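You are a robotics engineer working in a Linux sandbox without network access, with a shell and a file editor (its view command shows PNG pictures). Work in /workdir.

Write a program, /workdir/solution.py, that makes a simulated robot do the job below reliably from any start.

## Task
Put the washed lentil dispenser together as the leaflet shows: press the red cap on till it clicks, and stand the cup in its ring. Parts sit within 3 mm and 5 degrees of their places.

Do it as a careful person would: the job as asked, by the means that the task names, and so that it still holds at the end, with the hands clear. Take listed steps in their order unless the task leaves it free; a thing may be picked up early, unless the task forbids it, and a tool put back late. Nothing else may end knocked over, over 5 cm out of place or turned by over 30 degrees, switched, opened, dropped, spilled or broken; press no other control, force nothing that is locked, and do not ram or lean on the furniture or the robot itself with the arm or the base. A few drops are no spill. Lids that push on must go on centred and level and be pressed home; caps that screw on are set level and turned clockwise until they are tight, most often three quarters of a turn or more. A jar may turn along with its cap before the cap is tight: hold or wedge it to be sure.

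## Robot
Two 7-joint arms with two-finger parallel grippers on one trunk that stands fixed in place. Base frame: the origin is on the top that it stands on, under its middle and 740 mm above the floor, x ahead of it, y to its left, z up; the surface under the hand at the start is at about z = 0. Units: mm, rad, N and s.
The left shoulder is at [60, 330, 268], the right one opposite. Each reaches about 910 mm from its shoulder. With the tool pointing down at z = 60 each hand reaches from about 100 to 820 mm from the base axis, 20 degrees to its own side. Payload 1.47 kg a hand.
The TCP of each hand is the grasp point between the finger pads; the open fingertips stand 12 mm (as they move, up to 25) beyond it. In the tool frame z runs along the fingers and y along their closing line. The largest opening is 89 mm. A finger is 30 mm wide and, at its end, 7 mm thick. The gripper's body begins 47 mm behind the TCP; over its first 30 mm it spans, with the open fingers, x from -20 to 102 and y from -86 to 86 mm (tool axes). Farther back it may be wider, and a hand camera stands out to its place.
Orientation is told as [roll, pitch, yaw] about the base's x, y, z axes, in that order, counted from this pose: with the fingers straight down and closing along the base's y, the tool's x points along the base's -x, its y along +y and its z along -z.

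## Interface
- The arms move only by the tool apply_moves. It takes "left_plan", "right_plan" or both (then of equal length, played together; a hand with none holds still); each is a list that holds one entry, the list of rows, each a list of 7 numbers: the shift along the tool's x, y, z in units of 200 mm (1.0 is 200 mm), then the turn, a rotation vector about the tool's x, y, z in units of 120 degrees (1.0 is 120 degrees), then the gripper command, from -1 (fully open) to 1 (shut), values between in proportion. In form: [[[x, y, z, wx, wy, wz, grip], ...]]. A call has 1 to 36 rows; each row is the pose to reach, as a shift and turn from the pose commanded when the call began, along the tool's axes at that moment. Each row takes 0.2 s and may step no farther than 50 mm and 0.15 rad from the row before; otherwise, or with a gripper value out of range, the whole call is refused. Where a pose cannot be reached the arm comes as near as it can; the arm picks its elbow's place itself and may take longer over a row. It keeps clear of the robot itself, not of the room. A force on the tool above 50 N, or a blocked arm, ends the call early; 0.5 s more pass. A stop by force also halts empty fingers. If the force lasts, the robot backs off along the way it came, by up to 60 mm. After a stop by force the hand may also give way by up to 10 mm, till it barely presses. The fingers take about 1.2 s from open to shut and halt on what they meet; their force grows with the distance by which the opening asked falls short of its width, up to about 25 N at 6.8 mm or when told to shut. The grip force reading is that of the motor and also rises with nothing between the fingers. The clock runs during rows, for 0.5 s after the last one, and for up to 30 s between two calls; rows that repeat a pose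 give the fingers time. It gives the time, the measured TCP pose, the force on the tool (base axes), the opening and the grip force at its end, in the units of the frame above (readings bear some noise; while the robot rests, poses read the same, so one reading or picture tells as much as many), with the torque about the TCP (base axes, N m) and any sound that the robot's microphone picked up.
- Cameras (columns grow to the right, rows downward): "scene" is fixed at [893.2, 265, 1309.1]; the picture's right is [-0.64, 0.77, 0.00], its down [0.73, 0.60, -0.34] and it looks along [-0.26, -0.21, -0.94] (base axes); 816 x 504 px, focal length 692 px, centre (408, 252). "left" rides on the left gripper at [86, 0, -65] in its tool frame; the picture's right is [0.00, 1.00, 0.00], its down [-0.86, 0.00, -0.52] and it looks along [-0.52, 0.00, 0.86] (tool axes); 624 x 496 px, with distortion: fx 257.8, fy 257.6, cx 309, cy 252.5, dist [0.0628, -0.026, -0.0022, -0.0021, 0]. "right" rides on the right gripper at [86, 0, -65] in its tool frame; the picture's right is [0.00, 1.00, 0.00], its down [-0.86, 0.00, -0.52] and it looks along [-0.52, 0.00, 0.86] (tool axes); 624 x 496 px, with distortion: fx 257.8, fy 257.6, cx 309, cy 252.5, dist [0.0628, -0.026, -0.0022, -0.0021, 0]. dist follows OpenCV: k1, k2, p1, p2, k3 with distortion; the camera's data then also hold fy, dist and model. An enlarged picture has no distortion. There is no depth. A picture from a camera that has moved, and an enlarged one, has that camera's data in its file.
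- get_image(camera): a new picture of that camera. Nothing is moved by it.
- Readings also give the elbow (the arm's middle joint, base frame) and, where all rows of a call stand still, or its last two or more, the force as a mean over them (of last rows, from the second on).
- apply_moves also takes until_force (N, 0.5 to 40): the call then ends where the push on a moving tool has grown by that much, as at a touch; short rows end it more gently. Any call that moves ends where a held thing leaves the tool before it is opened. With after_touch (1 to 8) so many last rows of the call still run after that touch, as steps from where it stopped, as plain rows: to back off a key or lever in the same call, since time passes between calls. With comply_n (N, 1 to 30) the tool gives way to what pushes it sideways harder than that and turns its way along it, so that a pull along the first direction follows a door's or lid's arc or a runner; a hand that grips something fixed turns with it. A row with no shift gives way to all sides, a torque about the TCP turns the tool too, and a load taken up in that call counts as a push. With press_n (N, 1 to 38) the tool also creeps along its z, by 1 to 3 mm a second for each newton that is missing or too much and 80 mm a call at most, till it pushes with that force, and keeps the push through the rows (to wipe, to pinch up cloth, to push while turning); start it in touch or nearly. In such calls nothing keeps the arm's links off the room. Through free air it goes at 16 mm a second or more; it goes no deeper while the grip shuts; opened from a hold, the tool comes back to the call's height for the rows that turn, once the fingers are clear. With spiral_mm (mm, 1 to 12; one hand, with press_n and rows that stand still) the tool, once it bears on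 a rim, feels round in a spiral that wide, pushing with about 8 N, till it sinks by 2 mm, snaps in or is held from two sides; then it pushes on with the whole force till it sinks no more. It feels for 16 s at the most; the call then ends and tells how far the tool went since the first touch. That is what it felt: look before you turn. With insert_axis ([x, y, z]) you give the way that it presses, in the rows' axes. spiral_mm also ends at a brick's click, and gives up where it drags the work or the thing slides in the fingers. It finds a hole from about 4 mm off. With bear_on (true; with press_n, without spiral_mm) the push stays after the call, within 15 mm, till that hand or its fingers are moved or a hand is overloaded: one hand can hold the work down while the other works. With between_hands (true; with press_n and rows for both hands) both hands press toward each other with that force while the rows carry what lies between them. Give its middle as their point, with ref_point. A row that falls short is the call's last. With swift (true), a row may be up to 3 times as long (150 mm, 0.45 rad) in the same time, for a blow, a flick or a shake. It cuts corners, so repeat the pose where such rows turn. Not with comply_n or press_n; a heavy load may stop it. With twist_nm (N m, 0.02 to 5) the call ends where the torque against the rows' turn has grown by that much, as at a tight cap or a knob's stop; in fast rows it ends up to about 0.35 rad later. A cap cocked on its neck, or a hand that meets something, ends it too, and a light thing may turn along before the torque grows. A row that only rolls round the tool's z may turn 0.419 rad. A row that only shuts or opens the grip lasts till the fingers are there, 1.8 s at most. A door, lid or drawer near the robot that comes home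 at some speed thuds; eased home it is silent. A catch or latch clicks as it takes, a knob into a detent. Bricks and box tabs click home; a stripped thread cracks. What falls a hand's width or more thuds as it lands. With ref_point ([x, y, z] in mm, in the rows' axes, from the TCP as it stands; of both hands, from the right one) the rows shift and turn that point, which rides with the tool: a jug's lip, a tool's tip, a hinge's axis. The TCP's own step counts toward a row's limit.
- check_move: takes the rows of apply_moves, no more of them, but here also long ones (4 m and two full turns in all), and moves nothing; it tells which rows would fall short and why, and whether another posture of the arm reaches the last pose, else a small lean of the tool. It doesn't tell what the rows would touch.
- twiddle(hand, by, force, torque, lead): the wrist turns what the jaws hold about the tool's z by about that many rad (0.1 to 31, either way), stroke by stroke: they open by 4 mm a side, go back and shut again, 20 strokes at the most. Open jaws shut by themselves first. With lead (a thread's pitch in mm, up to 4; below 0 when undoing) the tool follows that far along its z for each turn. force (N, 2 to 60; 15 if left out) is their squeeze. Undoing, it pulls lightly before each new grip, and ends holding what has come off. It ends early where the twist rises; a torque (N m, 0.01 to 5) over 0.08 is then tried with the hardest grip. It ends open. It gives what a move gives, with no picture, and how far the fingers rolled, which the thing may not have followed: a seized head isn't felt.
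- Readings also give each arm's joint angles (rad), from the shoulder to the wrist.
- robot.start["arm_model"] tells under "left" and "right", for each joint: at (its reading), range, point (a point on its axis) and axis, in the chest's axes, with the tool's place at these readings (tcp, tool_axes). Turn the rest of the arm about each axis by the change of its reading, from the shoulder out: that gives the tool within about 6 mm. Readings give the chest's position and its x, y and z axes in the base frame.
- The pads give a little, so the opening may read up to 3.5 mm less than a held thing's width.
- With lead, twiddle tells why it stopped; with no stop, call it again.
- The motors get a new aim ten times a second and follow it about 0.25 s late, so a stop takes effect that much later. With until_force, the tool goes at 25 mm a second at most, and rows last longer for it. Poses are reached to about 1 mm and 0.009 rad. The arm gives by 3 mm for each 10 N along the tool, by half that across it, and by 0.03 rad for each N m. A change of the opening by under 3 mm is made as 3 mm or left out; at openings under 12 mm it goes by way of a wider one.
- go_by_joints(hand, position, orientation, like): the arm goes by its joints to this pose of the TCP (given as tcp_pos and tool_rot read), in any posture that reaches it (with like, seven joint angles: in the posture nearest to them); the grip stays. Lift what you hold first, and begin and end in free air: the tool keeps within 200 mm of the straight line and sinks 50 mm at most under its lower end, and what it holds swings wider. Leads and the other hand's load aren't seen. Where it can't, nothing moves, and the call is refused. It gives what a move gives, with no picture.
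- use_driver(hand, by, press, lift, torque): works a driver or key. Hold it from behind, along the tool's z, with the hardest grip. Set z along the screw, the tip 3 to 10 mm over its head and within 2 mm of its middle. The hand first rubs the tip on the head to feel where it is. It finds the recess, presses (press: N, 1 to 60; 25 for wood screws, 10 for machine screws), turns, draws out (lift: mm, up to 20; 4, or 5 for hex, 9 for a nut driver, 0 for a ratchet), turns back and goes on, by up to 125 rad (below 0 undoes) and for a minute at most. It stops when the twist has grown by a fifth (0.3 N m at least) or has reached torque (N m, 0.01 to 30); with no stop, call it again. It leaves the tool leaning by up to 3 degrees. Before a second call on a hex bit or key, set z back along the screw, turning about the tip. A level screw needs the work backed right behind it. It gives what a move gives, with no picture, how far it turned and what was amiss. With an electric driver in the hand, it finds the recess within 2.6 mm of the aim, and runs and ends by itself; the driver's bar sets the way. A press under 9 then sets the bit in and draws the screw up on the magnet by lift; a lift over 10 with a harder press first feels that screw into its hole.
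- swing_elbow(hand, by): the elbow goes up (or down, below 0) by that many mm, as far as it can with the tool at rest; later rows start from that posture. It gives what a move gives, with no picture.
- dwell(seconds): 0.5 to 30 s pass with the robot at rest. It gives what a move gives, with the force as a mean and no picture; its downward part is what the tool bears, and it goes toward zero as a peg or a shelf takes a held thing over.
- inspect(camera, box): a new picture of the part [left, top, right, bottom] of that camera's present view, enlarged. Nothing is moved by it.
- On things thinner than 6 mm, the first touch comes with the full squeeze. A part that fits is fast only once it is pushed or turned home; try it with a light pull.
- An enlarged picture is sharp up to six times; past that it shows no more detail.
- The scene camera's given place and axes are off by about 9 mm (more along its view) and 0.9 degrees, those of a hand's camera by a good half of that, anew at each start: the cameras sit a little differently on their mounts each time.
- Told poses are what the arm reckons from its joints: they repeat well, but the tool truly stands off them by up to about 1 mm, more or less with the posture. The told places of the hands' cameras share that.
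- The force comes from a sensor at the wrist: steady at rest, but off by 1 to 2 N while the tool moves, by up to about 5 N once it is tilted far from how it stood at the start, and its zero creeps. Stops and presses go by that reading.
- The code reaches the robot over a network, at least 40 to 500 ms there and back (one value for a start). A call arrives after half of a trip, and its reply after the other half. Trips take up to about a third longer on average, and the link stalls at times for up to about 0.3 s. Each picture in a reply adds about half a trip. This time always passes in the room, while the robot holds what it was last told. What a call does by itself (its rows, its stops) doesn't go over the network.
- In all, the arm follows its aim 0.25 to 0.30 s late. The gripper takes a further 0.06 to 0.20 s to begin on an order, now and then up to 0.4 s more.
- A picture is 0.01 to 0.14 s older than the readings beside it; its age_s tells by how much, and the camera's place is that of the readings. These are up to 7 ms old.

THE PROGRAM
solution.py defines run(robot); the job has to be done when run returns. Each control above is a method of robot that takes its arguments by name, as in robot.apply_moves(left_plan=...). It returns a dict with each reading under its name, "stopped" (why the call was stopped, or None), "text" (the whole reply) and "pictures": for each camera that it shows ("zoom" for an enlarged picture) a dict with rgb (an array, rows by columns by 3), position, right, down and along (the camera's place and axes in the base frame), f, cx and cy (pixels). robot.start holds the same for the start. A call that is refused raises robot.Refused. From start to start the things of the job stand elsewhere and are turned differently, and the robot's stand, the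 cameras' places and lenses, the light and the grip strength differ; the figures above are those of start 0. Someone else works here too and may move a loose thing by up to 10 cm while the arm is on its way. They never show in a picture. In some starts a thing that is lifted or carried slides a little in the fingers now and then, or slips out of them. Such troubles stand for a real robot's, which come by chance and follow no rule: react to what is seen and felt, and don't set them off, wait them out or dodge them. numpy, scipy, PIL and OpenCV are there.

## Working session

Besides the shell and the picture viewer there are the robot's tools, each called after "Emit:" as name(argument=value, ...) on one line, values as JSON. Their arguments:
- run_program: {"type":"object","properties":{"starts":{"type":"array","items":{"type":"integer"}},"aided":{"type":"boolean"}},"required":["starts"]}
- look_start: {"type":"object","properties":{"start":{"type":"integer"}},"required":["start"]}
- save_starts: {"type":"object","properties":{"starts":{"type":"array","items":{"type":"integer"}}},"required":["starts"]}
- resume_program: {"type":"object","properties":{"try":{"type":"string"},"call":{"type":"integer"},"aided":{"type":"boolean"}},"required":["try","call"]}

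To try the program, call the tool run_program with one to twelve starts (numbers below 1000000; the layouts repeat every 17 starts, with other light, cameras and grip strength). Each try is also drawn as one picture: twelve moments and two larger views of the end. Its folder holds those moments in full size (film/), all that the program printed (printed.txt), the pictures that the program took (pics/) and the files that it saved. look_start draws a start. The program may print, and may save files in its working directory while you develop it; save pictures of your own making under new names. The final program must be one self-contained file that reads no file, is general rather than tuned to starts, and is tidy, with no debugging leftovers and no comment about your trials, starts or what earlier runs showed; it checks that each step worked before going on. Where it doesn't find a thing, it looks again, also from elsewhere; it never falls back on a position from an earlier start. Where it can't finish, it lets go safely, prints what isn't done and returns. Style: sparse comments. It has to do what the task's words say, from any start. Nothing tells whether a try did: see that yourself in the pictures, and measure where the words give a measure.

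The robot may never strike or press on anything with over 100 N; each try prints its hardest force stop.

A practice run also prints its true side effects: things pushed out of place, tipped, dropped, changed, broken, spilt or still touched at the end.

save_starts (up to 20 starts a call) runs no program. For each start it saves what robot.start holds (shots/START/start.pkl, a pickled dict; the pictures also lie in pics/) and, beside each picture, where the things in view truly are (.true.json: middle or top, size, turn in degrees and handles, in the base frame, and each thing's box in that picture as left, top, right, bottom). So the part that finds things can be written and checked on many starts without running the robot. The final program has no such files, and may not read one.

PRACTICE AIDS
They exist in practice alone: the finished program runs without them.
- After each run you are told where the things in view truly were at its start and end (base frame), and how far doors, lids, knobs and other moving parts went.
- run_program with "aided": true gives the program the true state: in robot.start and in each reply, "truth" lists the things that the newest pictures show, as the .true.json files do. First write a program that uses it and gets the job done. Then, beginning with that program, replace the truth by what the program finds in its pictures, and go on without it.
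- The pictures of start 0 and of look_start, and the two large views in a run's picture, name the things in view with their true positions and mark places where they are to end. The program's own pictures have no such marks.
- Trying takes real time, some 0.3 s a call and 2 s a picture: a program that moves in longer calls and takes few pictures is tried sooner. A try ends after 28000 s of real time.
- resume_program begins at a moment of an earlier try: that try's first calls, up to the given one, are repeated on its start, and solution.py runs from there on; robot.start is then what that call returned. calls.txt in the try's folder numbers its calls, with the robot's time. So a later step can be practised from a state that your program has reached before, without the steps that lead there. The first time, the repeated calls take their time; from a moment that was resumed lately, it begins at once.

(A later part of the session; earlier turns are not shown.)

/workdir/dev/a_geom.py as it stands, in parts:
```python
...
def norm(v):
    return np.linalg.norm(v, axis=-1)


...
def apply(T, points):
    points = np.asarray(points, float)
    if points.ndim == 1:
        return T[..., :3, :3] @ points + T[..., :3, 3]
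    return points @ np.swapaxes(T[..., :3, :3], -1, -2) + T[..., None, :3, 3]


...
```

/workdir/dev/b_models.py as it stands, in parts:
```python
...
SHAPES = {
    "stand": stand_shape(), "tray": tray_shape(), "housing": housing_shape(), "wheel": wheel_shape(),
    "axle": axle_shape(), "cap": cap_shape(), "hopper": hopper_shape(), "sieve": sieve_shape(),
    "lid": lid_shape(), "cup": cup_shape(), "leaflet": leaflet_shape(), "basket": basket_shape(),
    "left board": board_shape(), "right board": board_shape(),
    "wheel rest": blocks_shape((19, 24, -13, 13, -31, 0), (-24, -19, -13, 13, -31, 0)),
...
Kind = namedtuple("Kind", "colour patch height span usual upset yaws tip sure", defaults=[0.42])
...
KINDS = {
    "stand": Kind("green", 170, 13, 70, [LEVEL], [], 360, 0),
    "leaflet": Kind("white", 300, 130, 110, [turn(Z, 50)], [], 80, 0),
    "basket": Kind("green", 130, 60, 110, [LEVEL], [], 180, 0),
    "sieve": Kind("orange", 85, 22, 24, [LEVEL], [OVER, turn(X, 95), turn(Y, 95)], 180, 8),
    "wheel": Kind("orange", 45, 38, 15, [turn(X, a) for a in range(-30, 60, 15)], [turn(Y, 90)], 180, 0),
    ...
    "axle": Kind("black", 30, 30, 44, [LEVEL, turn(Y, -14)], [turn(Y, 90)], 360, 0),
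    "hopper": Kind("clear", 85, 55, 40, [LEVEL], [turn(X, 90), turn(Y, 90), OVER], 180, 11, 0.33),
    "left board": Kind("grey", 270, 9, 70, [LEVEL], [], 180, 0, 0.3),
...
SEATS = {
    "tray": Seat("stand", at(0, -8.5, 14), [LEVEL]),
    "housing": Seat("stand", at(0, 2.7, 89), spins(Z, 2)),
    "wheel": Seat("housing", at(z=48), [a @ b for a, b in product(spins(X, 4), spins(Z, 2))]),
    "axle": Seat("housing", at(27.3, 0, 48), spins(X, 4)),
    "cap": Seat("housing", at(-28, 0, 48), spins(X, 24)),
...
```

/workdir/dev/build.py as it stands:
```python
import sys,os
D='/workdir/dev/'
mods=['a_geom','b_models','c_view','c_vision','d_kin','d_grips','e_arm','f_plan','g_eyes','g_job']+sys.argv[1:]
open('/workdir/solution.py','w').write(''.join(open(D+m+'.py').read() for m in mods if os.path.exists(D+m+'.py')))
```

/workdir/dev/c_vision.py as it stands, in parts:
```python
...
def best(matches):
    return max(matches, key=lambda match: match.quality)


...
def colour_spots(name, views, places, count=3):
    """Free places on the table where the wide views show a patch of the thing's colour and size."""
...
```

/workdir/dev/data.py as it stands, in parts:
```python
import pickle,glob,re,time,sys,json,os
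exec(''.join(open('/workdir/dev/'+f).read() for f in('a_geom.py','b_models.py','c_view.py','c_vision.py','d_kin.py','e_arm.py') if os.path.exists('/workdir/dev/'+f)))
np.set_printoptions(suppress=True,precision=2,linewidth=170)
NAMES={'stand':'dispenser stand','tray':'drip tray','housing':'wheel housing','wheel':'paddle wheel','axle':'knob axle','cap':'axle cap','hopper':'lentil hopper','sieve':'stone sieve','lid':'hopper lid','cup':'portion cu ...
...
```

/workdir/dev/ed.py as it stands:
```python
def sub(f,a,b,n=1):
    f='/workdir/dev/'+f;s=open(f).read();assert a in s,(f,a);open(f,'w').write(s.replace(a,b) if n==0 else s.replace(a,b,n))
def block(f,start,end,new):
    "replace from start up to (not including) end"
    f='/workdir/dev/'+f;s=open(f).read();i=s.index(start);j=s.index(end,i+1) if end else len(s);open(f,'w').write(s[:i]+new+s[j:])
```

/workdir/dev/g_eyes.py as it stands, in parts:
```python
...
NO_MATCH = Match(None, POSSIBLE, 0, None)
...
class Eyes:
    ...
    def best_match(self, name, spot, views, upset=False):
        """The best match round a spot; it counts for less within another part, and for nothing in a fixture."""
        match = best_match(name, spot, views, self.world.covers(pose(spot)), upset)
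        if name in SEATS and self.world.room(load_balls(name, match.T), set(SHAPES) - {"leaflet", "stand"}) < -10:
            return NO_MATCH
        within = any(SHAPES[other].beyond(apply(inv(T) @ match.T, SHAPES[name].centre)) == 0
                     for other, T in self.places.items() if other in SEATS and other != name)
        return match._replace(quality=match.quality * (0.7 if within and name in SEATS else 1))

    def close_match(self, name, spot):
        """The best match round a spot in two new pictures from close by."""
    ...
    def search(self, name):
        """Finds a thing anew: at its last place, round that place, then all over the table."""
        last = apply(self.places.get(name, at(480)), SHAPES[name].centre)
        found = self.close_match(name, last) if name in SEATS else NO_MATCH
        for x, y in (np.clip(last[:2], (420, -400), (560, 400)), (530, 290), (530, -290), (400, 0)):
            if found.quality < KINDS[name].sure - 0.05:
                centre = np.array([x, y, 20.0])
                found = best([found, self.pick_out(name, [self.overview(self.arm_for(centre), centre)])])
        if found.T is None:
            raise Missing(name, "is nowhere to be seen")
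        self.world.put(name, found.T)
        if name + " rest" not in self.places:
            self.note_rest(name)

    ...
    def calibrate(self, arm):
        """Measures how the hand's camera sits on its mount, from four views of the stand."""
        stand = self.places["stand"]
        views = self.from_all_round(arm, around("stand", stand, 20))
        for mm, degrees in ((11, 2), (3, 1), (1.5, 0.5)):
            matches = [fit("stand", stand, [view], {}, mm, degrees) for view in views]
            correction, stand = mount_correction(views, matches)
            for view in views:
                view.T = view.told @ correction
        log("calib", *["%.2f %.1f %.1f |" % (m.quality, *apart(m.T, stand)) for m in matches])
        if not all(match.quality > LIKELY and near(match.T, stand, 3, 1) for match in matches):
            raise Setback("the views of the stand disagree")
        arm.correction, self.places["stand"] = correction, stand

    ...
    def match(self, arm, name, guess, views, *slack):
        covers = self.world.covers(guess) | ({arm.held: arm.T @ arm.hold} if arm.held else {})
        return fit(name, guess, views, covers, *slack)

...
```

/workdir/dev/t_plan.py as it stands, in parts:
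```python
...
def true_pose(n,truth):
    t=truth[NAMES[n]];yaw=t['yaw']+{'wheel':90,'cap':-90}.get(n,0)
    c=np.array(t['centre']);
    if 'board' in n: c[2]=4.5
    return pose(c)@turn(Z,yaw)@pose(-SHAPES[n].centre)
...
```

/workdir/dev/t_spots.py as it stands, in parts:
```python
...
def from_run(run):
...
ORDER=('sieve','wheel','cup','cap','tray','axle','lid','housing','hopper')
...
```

View /tmp/m.png

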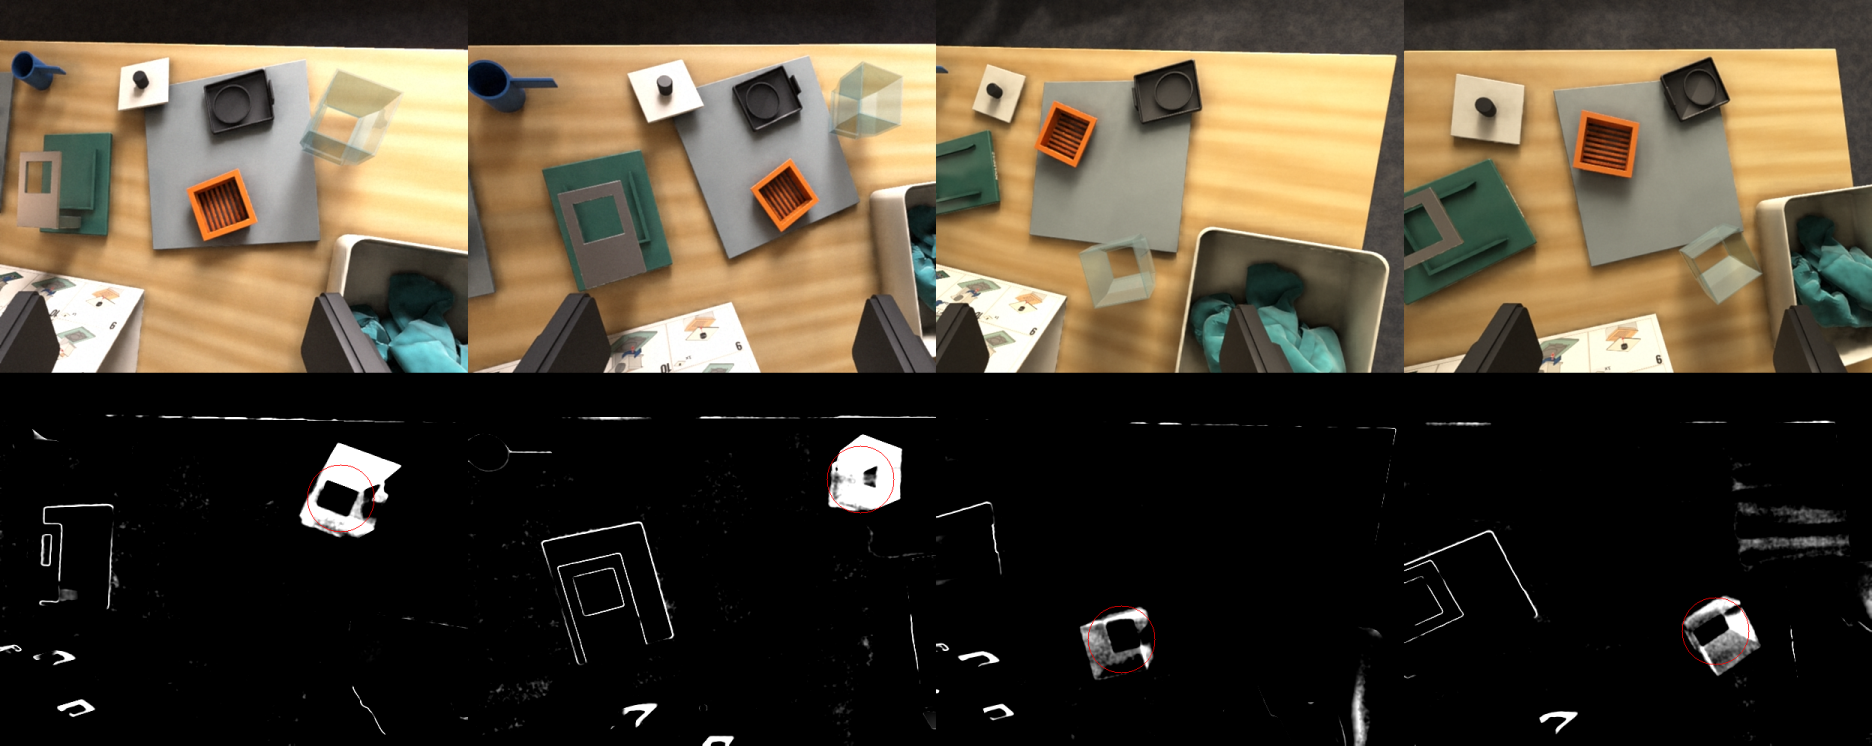

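```bash
cd /workdir/dev; export OMP_NUM_THREADS=1 OPENBLAS_NUM_THREADS=1; cat > t_clear3.py <<'E'
from t_spots import *
import collections
R=collections.defaultdict(list)
for r in sorted(glob.glob('/workdir/runs/0[34][0-9]_start*')):
    r=os.path.basename(r)
    if r[:3] not in('036','037','038','039','040') or r in('040_start51',): continue
    try: O,tr,pl=from_run(r)
    except Exception as e: continue
    places={n:pl[n] for n in('stand','leaflet','basket') if n in pl}
    for n in ORDER:
      if NAMES[n] not in tr: continue
      c=np.array(tr[NAMES[n]]['centre']);k0=KINDS[n]
      for h in ((55,70,80) if n=='hopper' else (k0.height,)):
        KINDS[n]=k0._replace(height=h);rk=[]
        for vs in O:
            sp=colour_spots(n,vs[:2],places,8);d=[norm((s-c)[:2]) for s in sp]
            ok=[(k,x) for k,x in enumerate(d) if x<k0.span+12];rk.append(ok[0] if ok else (9,99))
        R[n,h].append((*min(rk),int(r[-2:])))
      KINDS[n]=k0;places[n]=true_pose(n,tr)
for k,v in R.items():
    v=np.array(v);print(k,'span',KINDS[k[0]].span,'ranks',np.bincount(v[:,0].astype(int)),'dist med %.0f max %.0f'%(np.median(v[:,1]),v[:,1].max()),'bad',[tuple(int(x) for x in u) for u in v if u[0]>1 or u[1]>KINDS[k[0]].span])
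E
time python t_clear3.py
```

```text
('sieve', 22) span 24 ranks [40] dist med 6 max 14 bad []
('wheel', 38) span 15 ranks [40] dist med 2 max 4 bad []
('cup', 35) span 42 ranks [40] dist med 23 max 30 bad []
('cap', 18) span 10 ranks [40] dist med 2 max 4 bad []
('tray', 14) span 26 ranks [40] dist med 4 max 18 bad []
('axle', 30) span 44 ranks [39  1] dist med 34 max 38 bad []
('lid', 15) span 30 ranks [40] dist med 15 max 20 bad []
('housing', 70) span 42 ranks [37  2  1] dist med 23 max 28 bad [(2, 13, 60)]
('hopper', 55) span 40 ranks [40] dist med 29 max 41 bad [(0, 40, 43)]
('hopper', 70) span 40 ranks [40] dist med 25 max 32 bad []
('hopper', 80) span 40 ranks [40] dist med 21 max 32 bad []
real	4m14.066s
user	4m7.755s
sys	0m0.633s
```

```bash
cd /workdir/dev; cat > _e.py <<'E'
from ed import *
sub('b_models.py','Kind("clear", 85, 55, 40,','Kind("clear", 85, 75, 40,')
sub('g_eyes.py','''        """The best match round a spot; it counts for less within another part, and for nothing in a fixture."""
''','''        """The best match round a spot; it counts for less if hardly seen or within another part."""
''')
sub('g_eyes.py','''        return match._replace(quality=match.quality * (0.7 if within and name in SEATS else 1))
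''','''        doubt = min(1, match.seen / 0.8) * (0.7 if within else 1)
        return match._replace(quality=match.quality * (doubt if name in SEATS else 1))
''')
sub('g_eyes.py','''        found = self.close_match(name, last) if name in SEATS else NO_MATCH
''','''        found = best([NO_MATCH, self.close_match(name, last)]) if name in SEATS else NO_MATCH
        if found.T is not None and norm(apply(found.T, SHAPES[name].centre) - last) > 20:
            found = best([found, self.close_match(name, apply(found.T, SHAPES[name].centre))])
''')
sub('g_eyes.py','((11, 2), (3, 1), (1.5, 0.5))','((11, 2), (4, 1), (2.5, 0.7), (1.5, 0.5))')
E
python _e.py; python build.py x_log; grep -n "def search" -A16 g_eyes.py
```

```text
87:    def search(self, name):
88-        """Finds a thing anew: at its last place, round that place, then all over the table."""
89-        last = apply(self.places.get(name, at(480)), SHAPES[name].centre)
90-        found = best([NO_MATCH, self.close_match(name, last)]) if name in SEATS else NO_MATCH
91-        if found.T is not None and norm(apply(found.T, SHAPES[name].centre) - last) > 20:
92-            found = best([found, self.close_match(name, apply(found.T, SHAPES[name].centre))])
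93-        for x, y in (np.clip(last[:2], (420, -400), (560, 400)), (530, 290), (530, -290), (400, 0)):
94-            if found.quality < KINDS[name].sure - 0.05:
95-                centre = np.array([x, y, 20.0])
96-                found = best([found, self.pick_out(name, [self.overview(self.arm_for(centre), centre)])])
97-        if found.T is None:
98-            raise Missing(name, "is nowhere to be seen")
99-        self.world.put(name, found.T)
100-        if name + " rest" not in self.places:
101-            self.note_rest(name)
102-
103-    def survey(self):
```

Emit:
run_program(starts=[59,62,63,64,66,67,68,70,74], aided=true)

```text
start 59: the program ran to its end; ended at 1260 s after 751 calls; force stops 0; side effects: none; picture: runs/044_start59/film.png
truly, at the start (base frame, mm): dispenser stand middle [542.0, 36.0, 52.0], turned 42.0 degrees; drip tray middle [626.0, -438.0, 17.0], turned 48.0 degrees; wheel housing middle [466.0, 237.0, 49.0], turned 98.0 degrees; paddle wheel middle [452.0, 336.0, 39.0], turned 8.0 degrees; knob axle middle [538.0, 326.0, 28.0], turned 101.0 degrees; lentil hopper middle [369.0, -361.0, 52.0], turned 18.0 degrees; stone sieve middle [428.0, -210.0, 20.0], turned 50.0 degrees; hopper lid middle [648.0, -284.0, 24.0], turned 144.0 degrees; portion cup middle [698.0, 301.0, 25.0], turned -53.0 degrees; axle cap middle [595.0, 247.0, 20.0], turned -171.0 degrees; dispenser leaflet middle [185.0, -27.0, 133.0], turned 93.0 degrees; wheel board middle [523.0, 326.0, 20.0], turned 98.0 degrees; hopper board middle [525.0, -263.0, 5.0], turned 86.0 degrees
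truly, at the end (base frame, mm): dispenser stand middle [542.0, 36.0, 52.0], turned 42.0 degrees; drip tray middle [548.0, 29.0, 25.0], turned 42.0 degrees; wheel housing middle [539.0, 37.0, 129.0], turned 42.0 degrees; paddle wheel middle [539.0, 37.0, 137.0], turned 133.0 degrees; knob axle middle [543.0, 41.0, 136.0], turned 134.0 degrees; lentil hopper middle [540.0, 37.0, 205.0], turned -138.0 degrees; stone sieve middle [540.0, 36.0, 244.0], turned -138.0 degrees; hopper lid middle [539.0, 36.0, 263.0], turned -139.0 degrees; portion cup middle [557.0, 19.0, 43.0], turned 43.0 degrees; axle cap middle [511.0, 12.0, 136.0], turned -48.0 degrees; teal t-shirt middle [287.0, -554.0, 40.0], its own corners (two of the hem, then the upper outer ends) [[226.0, -580.0, 5.0], [277.0, -533.0, 5.0], [394.0, -566.0, 5.0], [311.0, -594.0, 5.0]], the middle of its top edge [303.0, -573.0, 83.0], 17% lying open; clothes basket middle [305.0, -542.0, 45.0], turned 90.0 degrees; wheel board middle [523.0, 326.0, 20.0], turned 98.0 degrees; hopper board middle [525.0, -263.0, 5.0], turned 86.0 degrees
174 1 Setback: the housing is not where it should be.
751 9 The dispenser is put together.
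calls 751 clock 1260.1 cpu 170

start 62: the program ran to its end; ended at 217 s after 92 calls; force stops 0; side effects: none; picture: runs/044_start62/film.png
truly, at the start (base frame, mm): dispenser stand middle [461.0, -77.0, 52.0], turned -144.0 degrees; drip tray middle [606.0, -497.0, 20.0], turned 46.0 degrees; wheel housing middle [449.0, 167.0, 49.0], turned -145.0 degrees; paddle wheel middle [459.0, 248.0, 39.0], turned -3.0 degrees; knob axle middle [542.0, 222.0, 28.0], turned 88.0 degrees; lentil hopper middle [367.0, -323.0, 53.0], turned 19.0 degrees; stone sieve middle [651.0, -326.0, 20.0], turned 57.0 degrees; hopper lid middle [661.0, -136.0, 15.0], turned -55.0 degrees; portion cup middle [666.0, 308.0, 36.0], turned -125.0 degrees; axle cap middle [582.0, 134.0, 20.0], turned 178.0 degrees; wheel board middle [527.0, 225.0, 20.0], turned 87.0 degrees; dispenser leaflet middle [182.0, -42.0, 133.0], turned 84.0 degrees; hopper board middle [525.0, -360.0, 5.0], turned 90.0 degrees
truly, at the end (base frame, mm): dispenser stand middle [461.0, -77.0, 52.0], turned -144.0 degrees; drip tray middle [606.0, -497.0, 20.0], turned 46.0 degrees; wheel housing middle [449.0, 167.0, 49.0], turned -145.0 degrees; paddle wheel middle [459.0, 248.0, 39.0], turned -3.0 degrees; knob axle middle [542.0, 222.0, 28.0], turned 88.0 degrees; lentil hopper middle [367.0, -323.0, 53.0], turned 19.0 degrees; stone sieve middle [651.0, -326.0, 20.0], turned 57.0 degrees; hopper lid middle [661.0, -136.0, 15.0], turned -55.0 degrees; portion cup middle [666.0, 308.0, 36.0], turned -125.0 degrees; axle cap middle [582.0, 134.0, 20.0], turned 178.0 degrees; hopper board middle [525.0, -360.0, 5.0], turned 90.0 degrees; wheel board middle [527.0, 225.0,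 20.0], turned 87.0 degrees
76 0 Setback: the right arm was stopped: stopped (right hand): the arm was blocked (upper arm o
77 0 Setback: the right arm was stopped: stopped (right hand): the arm was blocked (upper arm o
78 0 Setback: the right arm was stopped: stopped (right hand): the arm was blocked (upper arm o
79 0 Setback: the right arm was stopped: stopped (right hand): the arm was blocked (upper arm o
80 0 Setback: the right arm was stopped: stopped (right hand): the arm was blocked (upper arm o
81 0 Setback: the right arm was stopped: stopped (right hand): the arm was blocked (upper arm o
82 0 Setback: the right arm was stopped: stopped (right hand): the arm was blocked (upper arm o
83 0 Setback: the right arm was stopped: stopped (right hand): the arm was blocked (upper arm o
84 0 Setback: the right arm was stopped: stopped (right hand): the arm was blocked (upper arm o
85 0 Setback: the right arm was stopped: stopped (right hand): the arm was blocked (upper arm o
86 0 Setback: the right arm was stopped: stopped (right hand): the arm was blocked (upper arm o
87 0 Setback: the right arm was stopped: stopped (right hand): the arm was blocked (upper arm o
88 0 Setback: the right arm was stopped: stopped (right hand): the arm was blocked (upper arm o
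89 0 Setback: the right arm was stopped: stopped (right hand): the arm was blocked (upper arm o
92 0 Not fitted: tray, housing, wheel, axle, cap, hopper, sieve, lid, cup.
calls 92 clock 216.8 cpu 81

start 63: the program ran to its end; ended at 2303 s after 1476 calls; force stops 0; side effects: disp cup on the floor; picture: runs/044_start63/film.png
truly, at the start (base frame, mm): dispenser stand middle [529.0, -8.0, 52.0], turned 57.0 degrees; drip tray middle [637.0, -395.0, 20.0], turned -58.0 degrees; wheel housing middle [450.0, 189.0, 49.0], turned 90.0 degrees; paddle wheel middle [451.0, 289.0, 39.0], turned 0.0 degrees; knob axle middle [535.0, 266.0, 28.0], turned 93.0 degrees; lentil hopper middle [452.0, -410.0, 55.0], turned -19.0 degrees; stone sieve middle [395.0, -239.0, 20.0], turned -138.0 degrees; hopper lid middle [566.0, -204.0, 24.0], turned -50.0 degrees; portion cup middle [544.0, 463.0, 25.0], turned 83.0 degrees; axle cap middle [579.0, 179.0, 20.0], turned -180.0 degrees; wheel board middle [520.0, 268.0, 20.0], turned 90.0 degrees; dispenser leaflet middle [185.0, -50.0, 133.0], turned 95.0 degrees; hopper board middle [508.0, -308.0, 5.0], turned 86.0 degrees
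truly, at the end (base frame, mm): dispenser stand middle [529.0, -8.0, 52.0], turned 57.0 degrees; drip tray middle [538.0, -13.0, 25.0], turned 57.0 degrees; wheel housing middle [527.0, -7.0, 129.0], turned 57.0 degrees; paddle wheel middle [527.0, -7.0, 137.0], turned -33.0 degrees; knob axle middle [530.0, -3.0, 136.0], turned -34.0 degrees; lentil hopper middle [528.0, -7.0, 205.0], turned -123.0 degrees; hopper lid middle [528.0, -7.0, 263.0], turned 147.0 degrees; portion cup middle [579.0, -246.0, -722.0], turned 76.0 degrees; axle cap middle [507.0, -39.0, 136.0], turned 154.0 degrees; hopper board middle [508.0, -308.0, 5.0], turned 86.0 degrees; wheel board middle [519.0, 269.0, 20.0], turned 90.0 degrees; teal t-shirt middle [287.0, -604.0, 40.0], its own corners (two of the hem, then the upper outer ends) [[226.0, -630.0, 5.0], [277.0, -583.0, 5.0], [394.0, -616.0, 5.0], [311.0, -644.0, 5.0]], the middle of its top edge [303.0, -623.0, 83.0], 17% lying open
467 5 Setback: the right hand fell short: stopped in row 6 (right hand): the held thing left the
727 8 Setback: the cup is not where it should be.
771 8 Setback: the right arm was stopped: stopped (right hand): the held thing left the tool; th
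835 8 Setback: the cup is nowhere to be seen.
897 8 Setback: the cup is nowhere to be seen.
960 8 Setback: the cup is nowhere to be seen.
1022 8 Setback: the cup is nowhere to be seen.
1084 8 Setback: the cup is nowhere to be seen.
1146 8 Setback: the cup is nowhere to be seen.
1208 8 Setback: the cup is nowhere to be seen.
1270 8 Setback: the cup is nowhere to be seen.
1339 8 Setback: the cup lies so that no grip takes it to its seat.
1410 8 Setback: the cup lies so that no grip takes it to its seat.
1474 8 Setback: the cup is nowhere to be seen.
1476 8 Not fitted: cup.
calls 1476 clock 2302.4 cpu 258

start 64: the program ran to its end; ended at 746 s after 565 calls; force stops 0; side effects: none; picture: runs/044_start64/film.png
truly, at the start (base frame, mm): dispenser stand middle [439.0, 47.0, 52.0], turned -160.0 degrees; drip tray middle [628.0, -20.0, 11.0], turned -118.0 degrees; wheel housing middle [462.0, 232.0, 49.0], turned 93.0 degrees; paddle wheel middle [457.0, 332.0, 39.0], turned 3.0 degrees; knob axle middle [543.0, 314.0, 28.0], turned 93.0 degrees; lentil hopper middle [468.0, -362.0, 55.0], turned 11.0 degrees; stone sieve middle [403.0, -214.0, 20.0], turned 91.0 degrees; hopper lid middle [602.0, -292.0, 24.0], turned -68.0 degrees; portion cup middle [650.0, 347.0, 34.0], turned -114.0 degrees; axle cap middle [591.0, 229.0, 20.0], turned -177.0 degrees; dispenser leaflet middle [205.0, -23.0, 133.0], turned 88.0 degrees; wheel board middle [528.0, 315.0, 20.0], turned 93.0 degrees; hopper board middle [525.0, -260.0, 5.0], turned 90.0 degrees
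truly, at the end (base frame, mm): dispenser stand middle [439.0, 47.0, 52.0], turned -160.0 degrees; drip tray middle [435.0, 56.0, 25.0], turned -161.0 degrees; wheel housing middle [441.0, 44.0, 129.0], turned 20.0 degrees; paddle wheel middle [441.0, 44.0, 137.0], turned -70.0 degrees; knob axle middle [435.0, 42.0, 137.0], turned -69.0 degrees; lentil hopper middle [440.0, 44.0, 205.0], turned -160.0 degrees; stone sieve middle [441.0, 44.0, 244.0], turned 20.0 degrees; hopper lid middle [440.0, 43.0, 263.0], turned -160.0 degrees; portion cup middle [431.0, 69.0, 43.0], turned -160.0 degrees; axle cap middle [475.0, 57.0, 136.0], turned -69.0 degrees; teal t-shirt middle [287.0, -554.0, 40.0], its own corners (two of the hem, then the upper outer ends) [[226.0, -580.0, 5.0], [277.0, -533.0, 5.0], [394.0, -566.0, 5.0], [311.0, -594.0, 5.0]], the middle of its top edge [303.0, -573.0, 83.0], 17% lying open; clothes basket middle [305.0, -542.0, 45.0], turned 90.0 degrees; wheel board middle [528.0, 315.0, 20.0], turned 93.0 degrees; hopper board middle [525.0, -260.0, 5.0], turned 90.0 degrees
565 9 The dispenser is put together.
calls 565 clock 745.5 cpu 107

start 66: the program ran to its end; ended at 919 s after 648 calls; force stops 0; side effects: none; picture: runs/044_start66/film.png
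truly, at the start (base frame, mm): dispenser stand middle [449.0, 52.0, 52.0], turned -8.0 degrees; drip tray middle [639.0, -372.0, 20.0], turned -21.0 degrees; wheel housing middle [455.0, 240.0, 49.0], turned 90.0 degrees; paddle wheel middle [456.0, 340.0, 39.0], turned 0.0 degrees; knob axle middle [540.0, 318.0, 28.0], turned 93.0 degrees; lentil hopper middle [451.0, -327.0, 55.0], turned -23.0 degrees; stone sieve middle [398.0, -146.0, 17.0], turned -88.0 degrees; hopper lid middle [634.0, -146.0, 24.0], turned -140.0 degrees; portion cup middle [635.0, 77.0, 25.0], turned 107.0 degrees; axle cap middle [584.0, 231.0, 20.0], turned -179.0 degrees; wheel board middle [525.0, 320.0, 20.0], turned 90.0 degrees; hopper board middle [553.0, -269.0, 5.0], turned 91.0 degrees; clothes basket middle [305.0, -542.0, 45.0], turned 90.0 degrees; teal t-shirt middle [287.0, -554.0, 40.0], its own corners (two of the hem, then the upper outer ends) [[226.0, -580.0, 5.0], [277.0, -533.0, 5.0], [393.0, -566.0, 5.0], [311.0, -594.0, 5.0]], the middle of its top edge [302.0, -573.0, 83.0], 17% lying open
truly, at the end (base frame, mm): dispenser stand middle [449.0, 52.0, 52.0], turned -8.0 degrees; drip tray middle [447.0, 42.0, 25.0], turned -8.0 degrees; wheel housing middle [449.0, 54.0, 129.0], turned -8.0 degrees; paddle wheel middle [448.0, 53.0, 137.0], turned -98.0 degrees; knob axle middle [454.0, 53.0, 136.0], turned -99.0 degrees; lentil hopper middle [449.0, 54.0, 205.0], turned -8.0 degrees; stone sieve middle [450.0, 55.0, 244.0], turned 172.0 degrees; hopper lid middle [450.0, 56.0, 263.0], turned -8.0 degrees; portion cup middle [446.0, 30.0, 43.0], turned -8.0 degrees; axle cap middle [411.0, 58.0, 136.0], turned 86.0 degrees; teal t-shirt middle [287.0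, -554.0, 40.0], its own corners (two of the hem, then the upper outer ends) [[226.0, -580.0, 5.0], [277.0, -533.0, 5.0], [393.0, -566.0, 5.0], [311.0, -594.0, 5.0]], the middle of its top edge [302.0, -573.0, 83.0], 17% lying open; clothes basket middle [305.0, -542.0, 45.0], turned 90.0 degrees; wheel board middle [523.0, 320.0, 20.0], turned 90.0 degrees; hopper board middle [553.0, -269.0, 5.0], turned 91.0 degrees
152 1 Setback: the housing is not where it should be.
648 9 The dispenser is put together.
calls 648 clock 918.5 cpu 133

start 67: the program ran to its end; ended at 861 s after 618 calls; force stops 0; side effects: none; picture: runs/044_start67/film.png
truly, at the start (base frame, mm): dispenser stand middle [464.0, 12.0, 52.0], turned -158.0 degrees; drip tray middle [555.0, -421.0, 19.0], turned -174.0 degrees; wheel housing middle [455.0, 240.0, 49.0], turned 90.0 degrees; paddle wheel middle [456.0, 340.0, 39.0], turned 0.0 degrees; knob axle middle [540.0, 318.0, 28.0], turned 94.0 degrees; lentil hopper middle [438.0, -316.0, 55.0], turned -16.0 degrees; stone sieve middle [446.0, -205.0, 20.0], turned 90.0 degrees; hopper lid middle [639.0, -160.0, 24.0], turned 76.0 degrees; portion cup middle [438.0, 444.0, 34.0], turned -113.0 degrees; axle cap middle [584.0, 231.0, 20.0], turned -179.0 degrees; dispenser leaflet middle [192.0, -26.0, 133.0], turned 87.0 degrees; wheel board middle [525.0, 320.0, 20.0], turned 90.0 degrees; hopper board middle [521.0, -274.0, 5.0], turned 90.0 degrees
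truly, at the end (base frame, mm): dispenser stand middle [464.0, 12.0, 52.0], turned -158.0 degrees; drip tray middle [461.0, 21.0, 25.0], turned -158.0 degrees; wheel housing middle [465.0, 11.0, 129.0], turned 21.0 degrees; paddle wheel middle [465.0, 11.0, 137.0], turned 111.0 degrees; knob axle middle [460.0, 9.0, 136.0], turned 110.0 degrees; lentil hopper middle [465.0, 10.0, 205.0], turned 21.0 degrees; stone sieve middle [465.0, 11.0, 244.0], turned -159.0 degrees; hopper lid middle [464.0, 10.0, 263.0], turned 21.0 degrees; portion cup middle [456.0, 33.0, 43.0], turned -158.0 degrees; axle cap middle [500.0, 24.0, 136.0], turned 109.0 degrees; teal t-shirt middle [287.0, -554.0, 40.0], its own corners (two of the hem, then the upper outer ends) [[226.0, -580.0, 5.0], [277.0, -533.0, 5.0], [394.0, -566.0, 5.0], [311.0, -594.0, 5.0]], the middle of its top edge [303.0, -573.0, 83.0], 17% lying open; clothes basket middle [305.0, -542.0, 45.0], turned 90.0 degrees; wheel board middle [524.0, 320.0, 20.0], turned 90.0 degrees; hopper board middle [521.0, -274.0, 5.0], turned 90.0 degrees
618 9 The dispenser is put together.
calls 618 clock 860.5 cpu 134

start 68: the program ran to its end; ended at 1121 s after 725 calls; force stops 0; side effects: none; picture: runs/044_start68/film.png
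truly, at the start (base frame, mm): dispenser stand middle [485.0, -23.0, 52.0], turned 115.0 degrees; drip tray middle [606.0, -351.0, 20.0], turned -104.0 degrees; wheel housing middle [453.0, 195.0, 49.0], turned 87.0 degrees; paddle wheel middle [460.0, 295.0, 39.0], turned -3.0 degrees; knob axle middle [543.0, 268.0, 28.0], turned 88.0 degrees; lentil hopper middle [373.0, -331.0, 54.0], turned -80.0 degrees; stone sieve middle [394.0, -216.0, 20.0], turned -84.0 degrees; hopper lid middle [586.0, -237.0, 24.0], turned 89.0 degrees; portion cup middle [655.0, 170.0, 34.0], turned -6.0 degrees; axle cap middle [582.0, 179.0, 20.0], turned 178.0 degrees; dispenser leaflet middle [194.0, 27.0, 133.0], turned 82.0 degrees; wheel board middle [528.0, 271.0, 20.0], turned 87.0 degrees; hopper board middle [525.0, -306.0, 5.0], turned 89.0 degrees
truly, at the end (base frame, mm): dispenser stand middle [485.0, -23.0, 52.0], turned 115.0 degrees; drip tray middle [493.0, -20.0, 25.0], turned 115.0 degrees; wheel housing middle [483.0, -24.0, 129.0], turned -65.0 degrees; paddle wheel middle [483.0, -24.0, 137.0], turned 25.0 degrees; knob axle middle [481.0, -19.0, 136.0], turned 24.0 degrees; lentil hopper middle [483.0, -24.0, 205.0], turned -65.0 degrees; stone sieve middle [483.0, -25.0, 244.0], turned -65.0 degrees; hopper lid middle [483.0, -25.0, 263.0], turned -65.0 degrees; portion cup middle [505.0, -14.0, 43.0], turned 115.0 degrees; axle cap middle [499.0, -57.0, 136.0], turned -154.0 degrees; hopper board middle [525.0, -306.0, 5.0], turned 89.0 degrees; wheel board middle [526.0, 271.0, 20.0], turned 87.0 degrees; teal t-shirt middle [287.0, -604.0, 40.0], its own corners (two of the hem, then the upper outer ends) [[226.0, -630.0, 5.0], [277.0, -583.0,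 5.0], [394.0, -616.0, 5.0], [311.0, -644.0, 5.0]], the middle of its top edge [303.0, -623.0, 83.0], 17% lying open; clothes basket middle [305.0, -592.0, 45.0], turned 90.0 degrees
725 9 The dispenser is put together.
calls 725 clock 1121.0 cpu 174

start 70: the program ran to its end; ended at 1053 s after 733 calls; force stops 0; side effects: none; picture: runs/044_start70/film.png
truly, at the start (base frame, mm): dispenser stand middle [451.0, -66.0, 52.0], turned 48.0 degrees; drip tray middle [657.0, -510.0, 19.0], turned 161.0 degrees; wheel housing middle [448.0, 142.0, 49.0], turned 90.0 degrees; paddle wheel middle [449.0, 242.0, 39.0], turned 0.0 degrees; knob axle middle [533.0, 219.0, 28.0], turned 92.0 degrees; lentil hopper middle [353.0, -447.0, 53.0], turned -134.0 degrees; stone sieve middle [385.0, -313.0, 20.0], turned 101.0 degrees; hopper lid middle [642.0, -28.0, 15.0], turned 96.0 degrees; portion cup middle [651.0, 209.0, 34.0], turned 133.0 degrees; axle cap middle [577.0, 133.0, 20.0], turned -179.0 degrees; hopper board middle [513.0, -378.0, 5.0], turned 90.0 degrees; dispenser leaflet middle [165.0, -40.0, 133.0], turned 92.0 degrees; wheel board middle [518.0, 222.0, 20.0], turned 90.0 degrees
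truly, at the end (base frame, mm): dispenser stand middle [451.0, -66.0, 52.0], turned 48.0 degrees; drip tray middle [458.0, -71.0, 25.0], turned 48.0 degrees; wheel housing middle [449.0, -64.0, 129.0], turned 47.0 degrees; paddle wheel middle [449.0, -64.0, 137.0], turned -43.0 degrees; knob axle middle [452.0, -61.0, 136.0], turned -44.0 degrees; lentil hopper middle [449.0, -64.0, 205.0], turned -133.0 degrees; stone sieve middle [450.0, -64.0, 244.0], turned -133.0 degrees; hopper lid middle [450.0, -64.0, 263.0], turned 47.0 degrees; portion cup middle [468.0, -81.0, 43.0], turned 48.0 degrees; axle cap middle [424.0, -92.0, 136.0], turned -43.0 degrees; hopper board middle [513.0, -378.0, 5.0], turned 90.0 degrees; wheel board middle [516.0, 222.0, 20.0], turned 91.0 degrees
74 0 Setback: the right arm was stopped: stopped (right hand): the arm was blocked (upper arm o
75 0 Setback: the right arm was stopped: stopped (right hand): the arm was blocked (upper arm o
76 0 Setback: the right arm was stopped: stopped (right hand): the arm was blocked (upper arm o
613 8 Setback: no free way for the right arm.
733 9 The dispenser is put together.
calls 733 clock 1053.4 cpu 215

start 74: the program ran to its end; ended at 1496 s after 1052 calls; force stops 0; side effects: none; picture: runs/044_start74/film.png
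truly, at the start (base frame, mm): dispenser stand middle [392.0, -37.0, 52.0], turned -138.0 degrees; drip tray middle [596.0, -463.0, 19.0], turned 3.0 degrees; wheel housing middle [409.0, 183.0, 49.0], turned 88.0 degrees; paddle wheel middle [413.0, 283.0, 39.0], turned -2.0 degrees; knob axle middle [497.0, 257.0, 28.0], turned 90.0 degrees; lentil hopper middle [414.0, -398.0, 55.0], turned 91.0 degrees; stone sieve middle [389.0, -286.0, 20.0], turned -4.0 degrees; hopper lid middle [631.0, -258.0, 24.0], turned 83.0 degrees; portion cup middle [585.0, 312.0, 34.0], turned 83.0 degrees; axle cap middle [538.0, 169.0, 20.0], turned 179.0 degrees; dispenser leaflet middle [162.0, -26.0, 133.0], turned 91.0 degrees; wheel board middle [482.0, 260.0, 20.0], turned 88.0 degrees; hopper board middle [488.0, -323.0, 5.0], turned 91.0 degrees
truly, at the end (base frame, mm): dispenser stand middle [392.0, -36.0, 52.0], turned -138.0 degrees; drip tray middle [386.0, -30.0, 25.0], turned -138.0 degrees; wheel housing middle [395.0, -38.0, 129.0], turned 42.0 degrees; paddle wheel middle [395.0, -38.0, 137.0], turned 132.0 degrees; knob axle middle [390.0, -41.0, 136.0], turned 131.0 degrees; lentil hopper middle [394.0, -38.0, 205.0], turned 42.0 degrees; stone sieve middle [394.0, -38.0, 244.0], turned 42.0 degrees; hopper lid middle [394.0, -38.0, 263.0], turned 132.0 degrees; portion cup middle [378.0, -20.0, 43.0], turned -138.0 degrees; axle cap middle [422.0, -12.0, 136.0], turned 131.0 degrees; hopper board middle [488.0, -323.0, 5.0], turned 91.0 degrees; wheel board middle [481.0, 260.0, 20.0], turned 88.0 degrees
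589 8 Setback: the left arm was stopped: stopped (left hand): the held thing left the tool; the 
738 8 Setback: the left hand fell short: stopped in row 6 (left hand): the held thing left the t
901 8 Setback: the right hand fell short: stopped in row 5 (right hand): the held thing left the
1052 9 The dispenser is put together.
calls 1052 clock 1495.7 cpu 257
```

```bash
cd /workdir/runs; awk '$1+0>=60' 044_start62/log.txt | head -22 | cut -c1-330; echo; awk '$1+0>=60 && $1+0<=82' 044_start70/log.txt | grep -v "PRINT\|SETBACK" | cut -c1-250; sed -n 70,82p 044_start62/calls.txt
```

```text
62 match leaflet [190   0 130]  1 q 0.67 seen 1.00 err -0.9,1.1,-3.4 y 84.3/84 t 0.1/0
65 match basket [ 305 -590   80]  1 q 0.44 seen 0.90 
65 match sieve [ 656. -328.   22.]  3 q 0.61 seen 2.36 err 0.3,1.7,0.6 y 57.5/57 t 0.8/0
65 match wheel [456. 252.  38.]  3 q 0.56 seen 1.86 err -1.3,2.8,0.9 y 87.2/-3 t 7.7/90
65 match cup [684. 296.  35.]  3 q 0.59 seen 2.41 err -0.8,1.3,1.8 y -125.1/-125 t 16.3/16
65 match cap [580. 136.  18.]  4 q 0.60 seen 2.86 err -1.2,1.8,0.4 y 87.6/178 t 0.5/90
65 match tray [ 612. -504.   14.]  3 q 0.50 seen 1.97 err 0.8,0.8,-1.1 y 45.7/46 t 7.9/8
65 match axle [ 656. -140.   30.]  3 q 0.17 seen 1.92 err 83.1,-329.4,-5.4 y -145.0/88 t 5.0/90
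65 match axle [536. 256.  30.]  4 q 0.59 seen 2.79 err -0.7,2.5,0.7 y 87.9/88 t 11.1/90
65 match lid [ 672. -140.   15.]  3 q 0.52 seen 1.75 err 0.7,0.9,0.6 y 34.8/-55 t 0.3/0
65 match housing [ 628. -640.   70.]  3 q 0.09 seen 1.58 err 206,-778.3,-4.2 y 180.0/-145 t 8.1/0
65 match housing [464. 184.  70.]  4 q 0.63 seen 2.05 err -1.7,3,0.4 y 34.6/-145 t 2.0/0
65 match hopper [ 356. -328.   75.]  4 q 0.32 seen 3.40 err 0.2,1,0.2 y 18.5/19 t 10.4/10
65 match hopper [372.  -8.  75.]  4 q 0.13 seen 1.99 err 52.6,299.4,-9.5 y 127.2/19 t 3.1/10
65 match hopper [ 660. -500.   75.]  3 q 0.11 seen 2.63 err 327.9,-161.7,4.8 y 6.2/19 t 12.2/10
65 match hopper [ 436. -352.   75.]  4 q 0.09 seen 3.86 err 64.9,-46.3,-4.1 y 89.8/19 t 8.2/10
72 match hopper [ 356. -328.   75.]  2 q 0.35 seen 2.00 err 0.4,1.3,-0.7 y 18.7/19 t 10.2/10
72 match hopper [ 356. -328.   75.] upset 2 q 0.17 seen 2.00 err -26.5,3.3,9.5 y 94.2/19 t 90.6/10
72 match right board [ 500. -356.    9.]  2 q 0.51 seen 1.79 err 1.7,0.8,-1.4 y 90.1/90 t 0.2/0
72 match left board [552. 236.   9.]  2 q 0.56 seen 1.81 err -0.1,2.1,-16.7 y 87.2/87 t 0.3/0
72 STATE [] ()
72 PLAN tray 13.2 right cost 13.2 grip [  0.  -53.7  35.8] z [ 0.   0.2 -1. ] lean 17 DOWN None

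61 match leaflet [190   0 130]  1 q 0.67 seen 1.00 err -1.5,-0.3,-3.5 y 92.5/92 t 0.1/0
64 match basket [ 305 -590   80]  1 q 0.44 seen 0.90 
64 match sieve [ 372. -316.   22.]  3 q 0.64 seen 2.36 err 0.1,0.3,-0.1 y 101.4/101 t 0.7/0
64 match wheel [ 344. -324.   38.]  4 q 0.27 seen 2.01 err -99.8,-561.6,-8.7 y 101.8/0 t 21.4/90
64 match wheel [448. 240.  38.]  3 q 0.48 seen 1.86 err 0.3,0.3,0 y 90.1/0 t 7.6/90
64 match cup [636. 192.  35.]  4 q 0.56 seen 2.70 err 1.4,0.2,0.2 y 133.4/133 t 0.4/0
64 match cap [580. 132.  18.]  4 q 0.57 seen 2.80 err 1.8,-0.1,-0.9 y 90.8/-179 t 0.8/90
64 match tray [ 664. -496.   14.]  3 q 0.51 seen 1.88 err 0.1,1.3,0.9 y 160.9/161 t 9.7/9
64 match axle [636. -32.  30.]  4 q 0.07 seen 2.97 err 101.2,-233.1,-9 y -2.8/92 t 24.3/90
64 match axle [528. 252.  30.]  4 q 0.54 seen 2.87 err 1.4,1.1,0.1 y 90.6/92 t 10.6/90
64 match lid [648. -28.  15.]  4 q 0.47 seen 2.21 err 1.4,0.6,0.3 y 96.3/96 t 0.9/0
64 match housing [560.  32.  70.]  4 q 0.21 seen 2.12 err 137.6,-76.9,-0.8 y 90.0/90 t 7.2/0
64 match housing [432. 156.  70.]  4 q 0.59 seen 1.86 err 1.8,1,0.5 y 90.3/90 t 2.2/0
64 match hopper [ 384. -432.   75.]  3 q 0.32 seen 2.85 err 0.4,0.9,-0.2 y 46.5/-134 t 8.6/8
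64 match hopper [244. 428.  75.]  1 q 0.20 seen 0.76 err -87.1,906.3,7.5 y 4.8/-134 t 8.7/8
64 match hopper [ 304. -456.   75.]  2 q 0.26 seen 2.00 err 0.3,0.8,-0.1 y 46.4/-134 t 8.8/8
64 match hopper [488.  20.  75.]  4 q 0.15 seen 2.78 err 122.8,440,4.4 y 47.1/-134 t 22.5/8
70 match hopper [ 384. -432.   75.]  2 q 0.35 seen 2.00 err 0.1,1.3,-0.3 y 46.6/-134 t 8.6/8
70 match hopper [ 384. -432.   75.] upset 2 q 0.18 seen 2.00 err -2.9,3.7,-2.5 y 77.3/-134 t 84.7/8
70 match right board [ 520. -384.    9.]  2 q 0.48 seen 1.83 err 0.5,1.1,-1.2 y 89.9/90 t 0.2/0
70 match left board [536. 240.   9.]  2 q 0.48 seen 1.81 err 1.6,0.3,-16.3 y 90.0/90 t 0.1/0
70 STATE [] ()
70 PLAN tray 13.1 right cost 13.1 grip [  0.  -53.7  35.8] z [ 0.   0.2 -1. ] lean 16 DOWN None
71   move right 1 {} -> 343.7,-370.5,270.6 F 0.1,-0.2,-0.5 gap 49.9 
74   STOP go_by_joints stopped (right hand): the arm was blocked (upper arm on something outside); the commanded pose is now the measured one
74 PLAN tray 13.1 right cost 13.1 grip [  0.  -53.7  35.8] z [ 0.   0.2 -1. ] lean 16 DOWN None
75   STOP go_by_joints stopped (right hand): the arm was blocked (upper arm on something outside); the commanded pose is now the measured one
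75 PLAN tray 13.1 right cost 13.1 grip [  0.  -53.7  35.8] z [ 0.   0.2 -1. ] lean 16 DOWN None
76   STOP go_by_joints stopped (right hand): the arm was blocked (upper arm on something outside); the commanded pose is now the measured one
76 PLAN tray 13.1 right cost 13.1 grip [  0.  -53.7  35.8] z [ 0.   0.2 -1. ] lean 16 DOWN None
79 see tray  q 0.51 seen 0.58 v1 d 0.7,1.1,2.3|1.1,-1.1,0.2 err 0.7,2.2,3.2 y 161.3/161 t 8.7/9
82 see tray  q 0.52 seen 0.58 v1 d -0.3,-0.2,-0.8|-0.3,0,0 err 0.4,2,2.4 y 161.3/161 t 8.7/9
82 see tray  q 0.50 seen 1.15 v2 d -0.3,-0.5,-0.8|-0.3,0,0 err 0.4,1.8,2.4 y 161.3/161 t 8.6/9
70 124.4 s go_by_joints
71 125.8 s dwell
72 126.2 s inspect
73 135.8 s apply_moves
74 137.8 s go_by_joints
75 139.8 s go_by_joints
76 141.6 s go_by_joints
77 146.0 s go_by_joints
78 151.8 s go_by_joints
79 156.3 s go_by_joints
80 162.6 s go_by_joints
81 168.3 s go_by_joints
82 174.8 s go_by_joints
```

```bash
cd /workdir/dev; W=200 ./lg 044_start63 700 790; awk '$1+0>=771 && $1+0<=840' ../runs/044_start63/log.txt | grep match | cut -c1-140
```

```text
701 see cup held q 0.66 seen 0.59 v1 d 0.6,-1,0.4|0.1,-0.2,-0.5 err 1.1,-0.1,0.7 y 82.4/83 t 0.7/0
701 slides 0.66 0.64 0.32 0.65 0.15 0.55 0.66 0.39 0.26 0.65 0.31 0.24 -> err 1.1,-0.1,0.7 y 82.4/83 t 0.7/0
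705 see cup held q 0.64 seen 0.60 v1 d 1,-0.7,-0.5|0.2,-0.1,0.1 err 0.5,0.1,1 y -109.7/-109 t 0.3/0
707   move left 11 {'until_force': 4} -> 464,-183.5,64.2 F -1,0.6,2.8 gap 4.8 
711   move left 1 {} -> 463.5,-182.8,64.9 F 0.3,-0.5,-0.2 gap 22.9 
714 PLAN cup 2.9 right cost 2.9 grip [  0.  -76.3  58.8] z [ 0.   0.4 -0.9] lean 25 DOWN None
718   move right 1 {} -> 350.3,-340.3,397.9 F -0.2,0.1,2.3 gap 21.8 
721 see cup  q 0.74 seen 0.84 v1 d 0.3,-0.3,-1.7|0.1,-0.3,0.5 err 0.8,-0.5,-0.7 y -109.3/-109 t 0.3/0
724 see cup  q 0.76 seen 0.84 v1 d -0.2,0,0.2|0,0.1,0 err 0.6,-0.5,-0.5 y -109.3/-109 t 0.3/0
724 see cup  q 0.75 seen 1.68 v2 d -0.3,0.1,0.2|0,0.1,0 err 0.5,-0.4,-0.5 y -109.3/-109 t 0.3/0
727 see cup  q 0.08 seen 0.55 v1 d 0.5,-0.1,1.2|0.2,1.8,0 err -35.2,73.4,1.5 y -109.3/-104 t 1.6/0
727 PRINT Setback: the cup is not where it should be.
748 PLAN cup 3.1 right cost 3.1 grip [  0.  -76.3  58.8] z [ 0.   0.4 -0.9] lean 24 DOWN None
752 see cup  q 0.69 seen 0.84 v1 d 3,0.5,-0.5|0.3,-1.2,0.1 err 1.3,-0.9,-1.1 y -104.5/-104 t 0.4/0
755 see cup  q 0.67 seen 0.84 v1 d 0,0,-0.1|0.1,0.1,0.2 err 1.3,-1,-1.1 y -104.3/-104 t 0.3/0
755 see cup  q 0.67 seen 1.67 v2 d 0.3,-0.1,-0.2|0,0,0.1 err 1.5,-1,-1.3 y -104.4/-104 t 0.4/0
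758 see cup  q 0.74 seen 0.58 v1 d 0.2,-0.3,0.4|0.2,0.1,-0.1 err 1.7,-1.4,-0.8 y -104.5/-104 t 0.4/0
758 see cup  q 0.68 seen 2.26 v3 d -1.1,0.3,0.6|0.1,0.2,0.1 err 0.5,-0.8,-0.6 y -104.2/-104 t 0.2/0
762   move right 12 {'until_force': 6} -> 484.9,-257.6,67.3 F -0.8,0.2,1.8 gap 21.8 
764 see cup  q 0.69 seen 0.50 v1 d -0.8,0.5,0.5|0.4,0.3,0 err -0.1,-0.6,0.1 y -104.3/-104 t 0.5/0
764 see cup  q 0.68 seen 2.76 v4 d -0.5,0.2,0.2|0.1,0.1,0 err 0,-0.7,-0.3 y -104.3/-104 t 0.2/0
765   move right 1 {} -> 484.8,-257.4,67.1 F -0.7,0,1.8 gap 5.2 
769 see cup held q 0.65 seen 0.28 v1 d 0.2,-1.4,0.7|0.1,-0.5,-0.1 err -0.5,-0.8,0.1 y -104.3/-105 t 0.5/1
769 slides 0.66 0.63 0.24 0.67 0.57 0.15 0.64 0.63 0.21 0.71 0.65 0.14 -> err -0.5,-0.8,0.1 y -104.3/-105 t 0.5/1
771   HEARD : thud stopped (right hand): the held thing left the tool; t
771   STOP go_by_joints stopped (right hand): the held thing left the tool; the commanded pose is now the measured one
771 PRINT Setback: the right arm was stopped: stopped (right hand): the held thing left the tool; the commanded pose is now the measured one.
772   HEARD : thud, thud
781 match cup [ 527.3 -105.6   35. ]  2 q 0.20 seen 1.07 err -42,180.5,749.5 y -121.9/76 t 8.2/90
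781 match cup [ 527.3 -105.6   35. ] upset 2 q 0.16 seen 0.74 err -43.9,174.3,745.5 y 168.6/76 t 83.9/90
```

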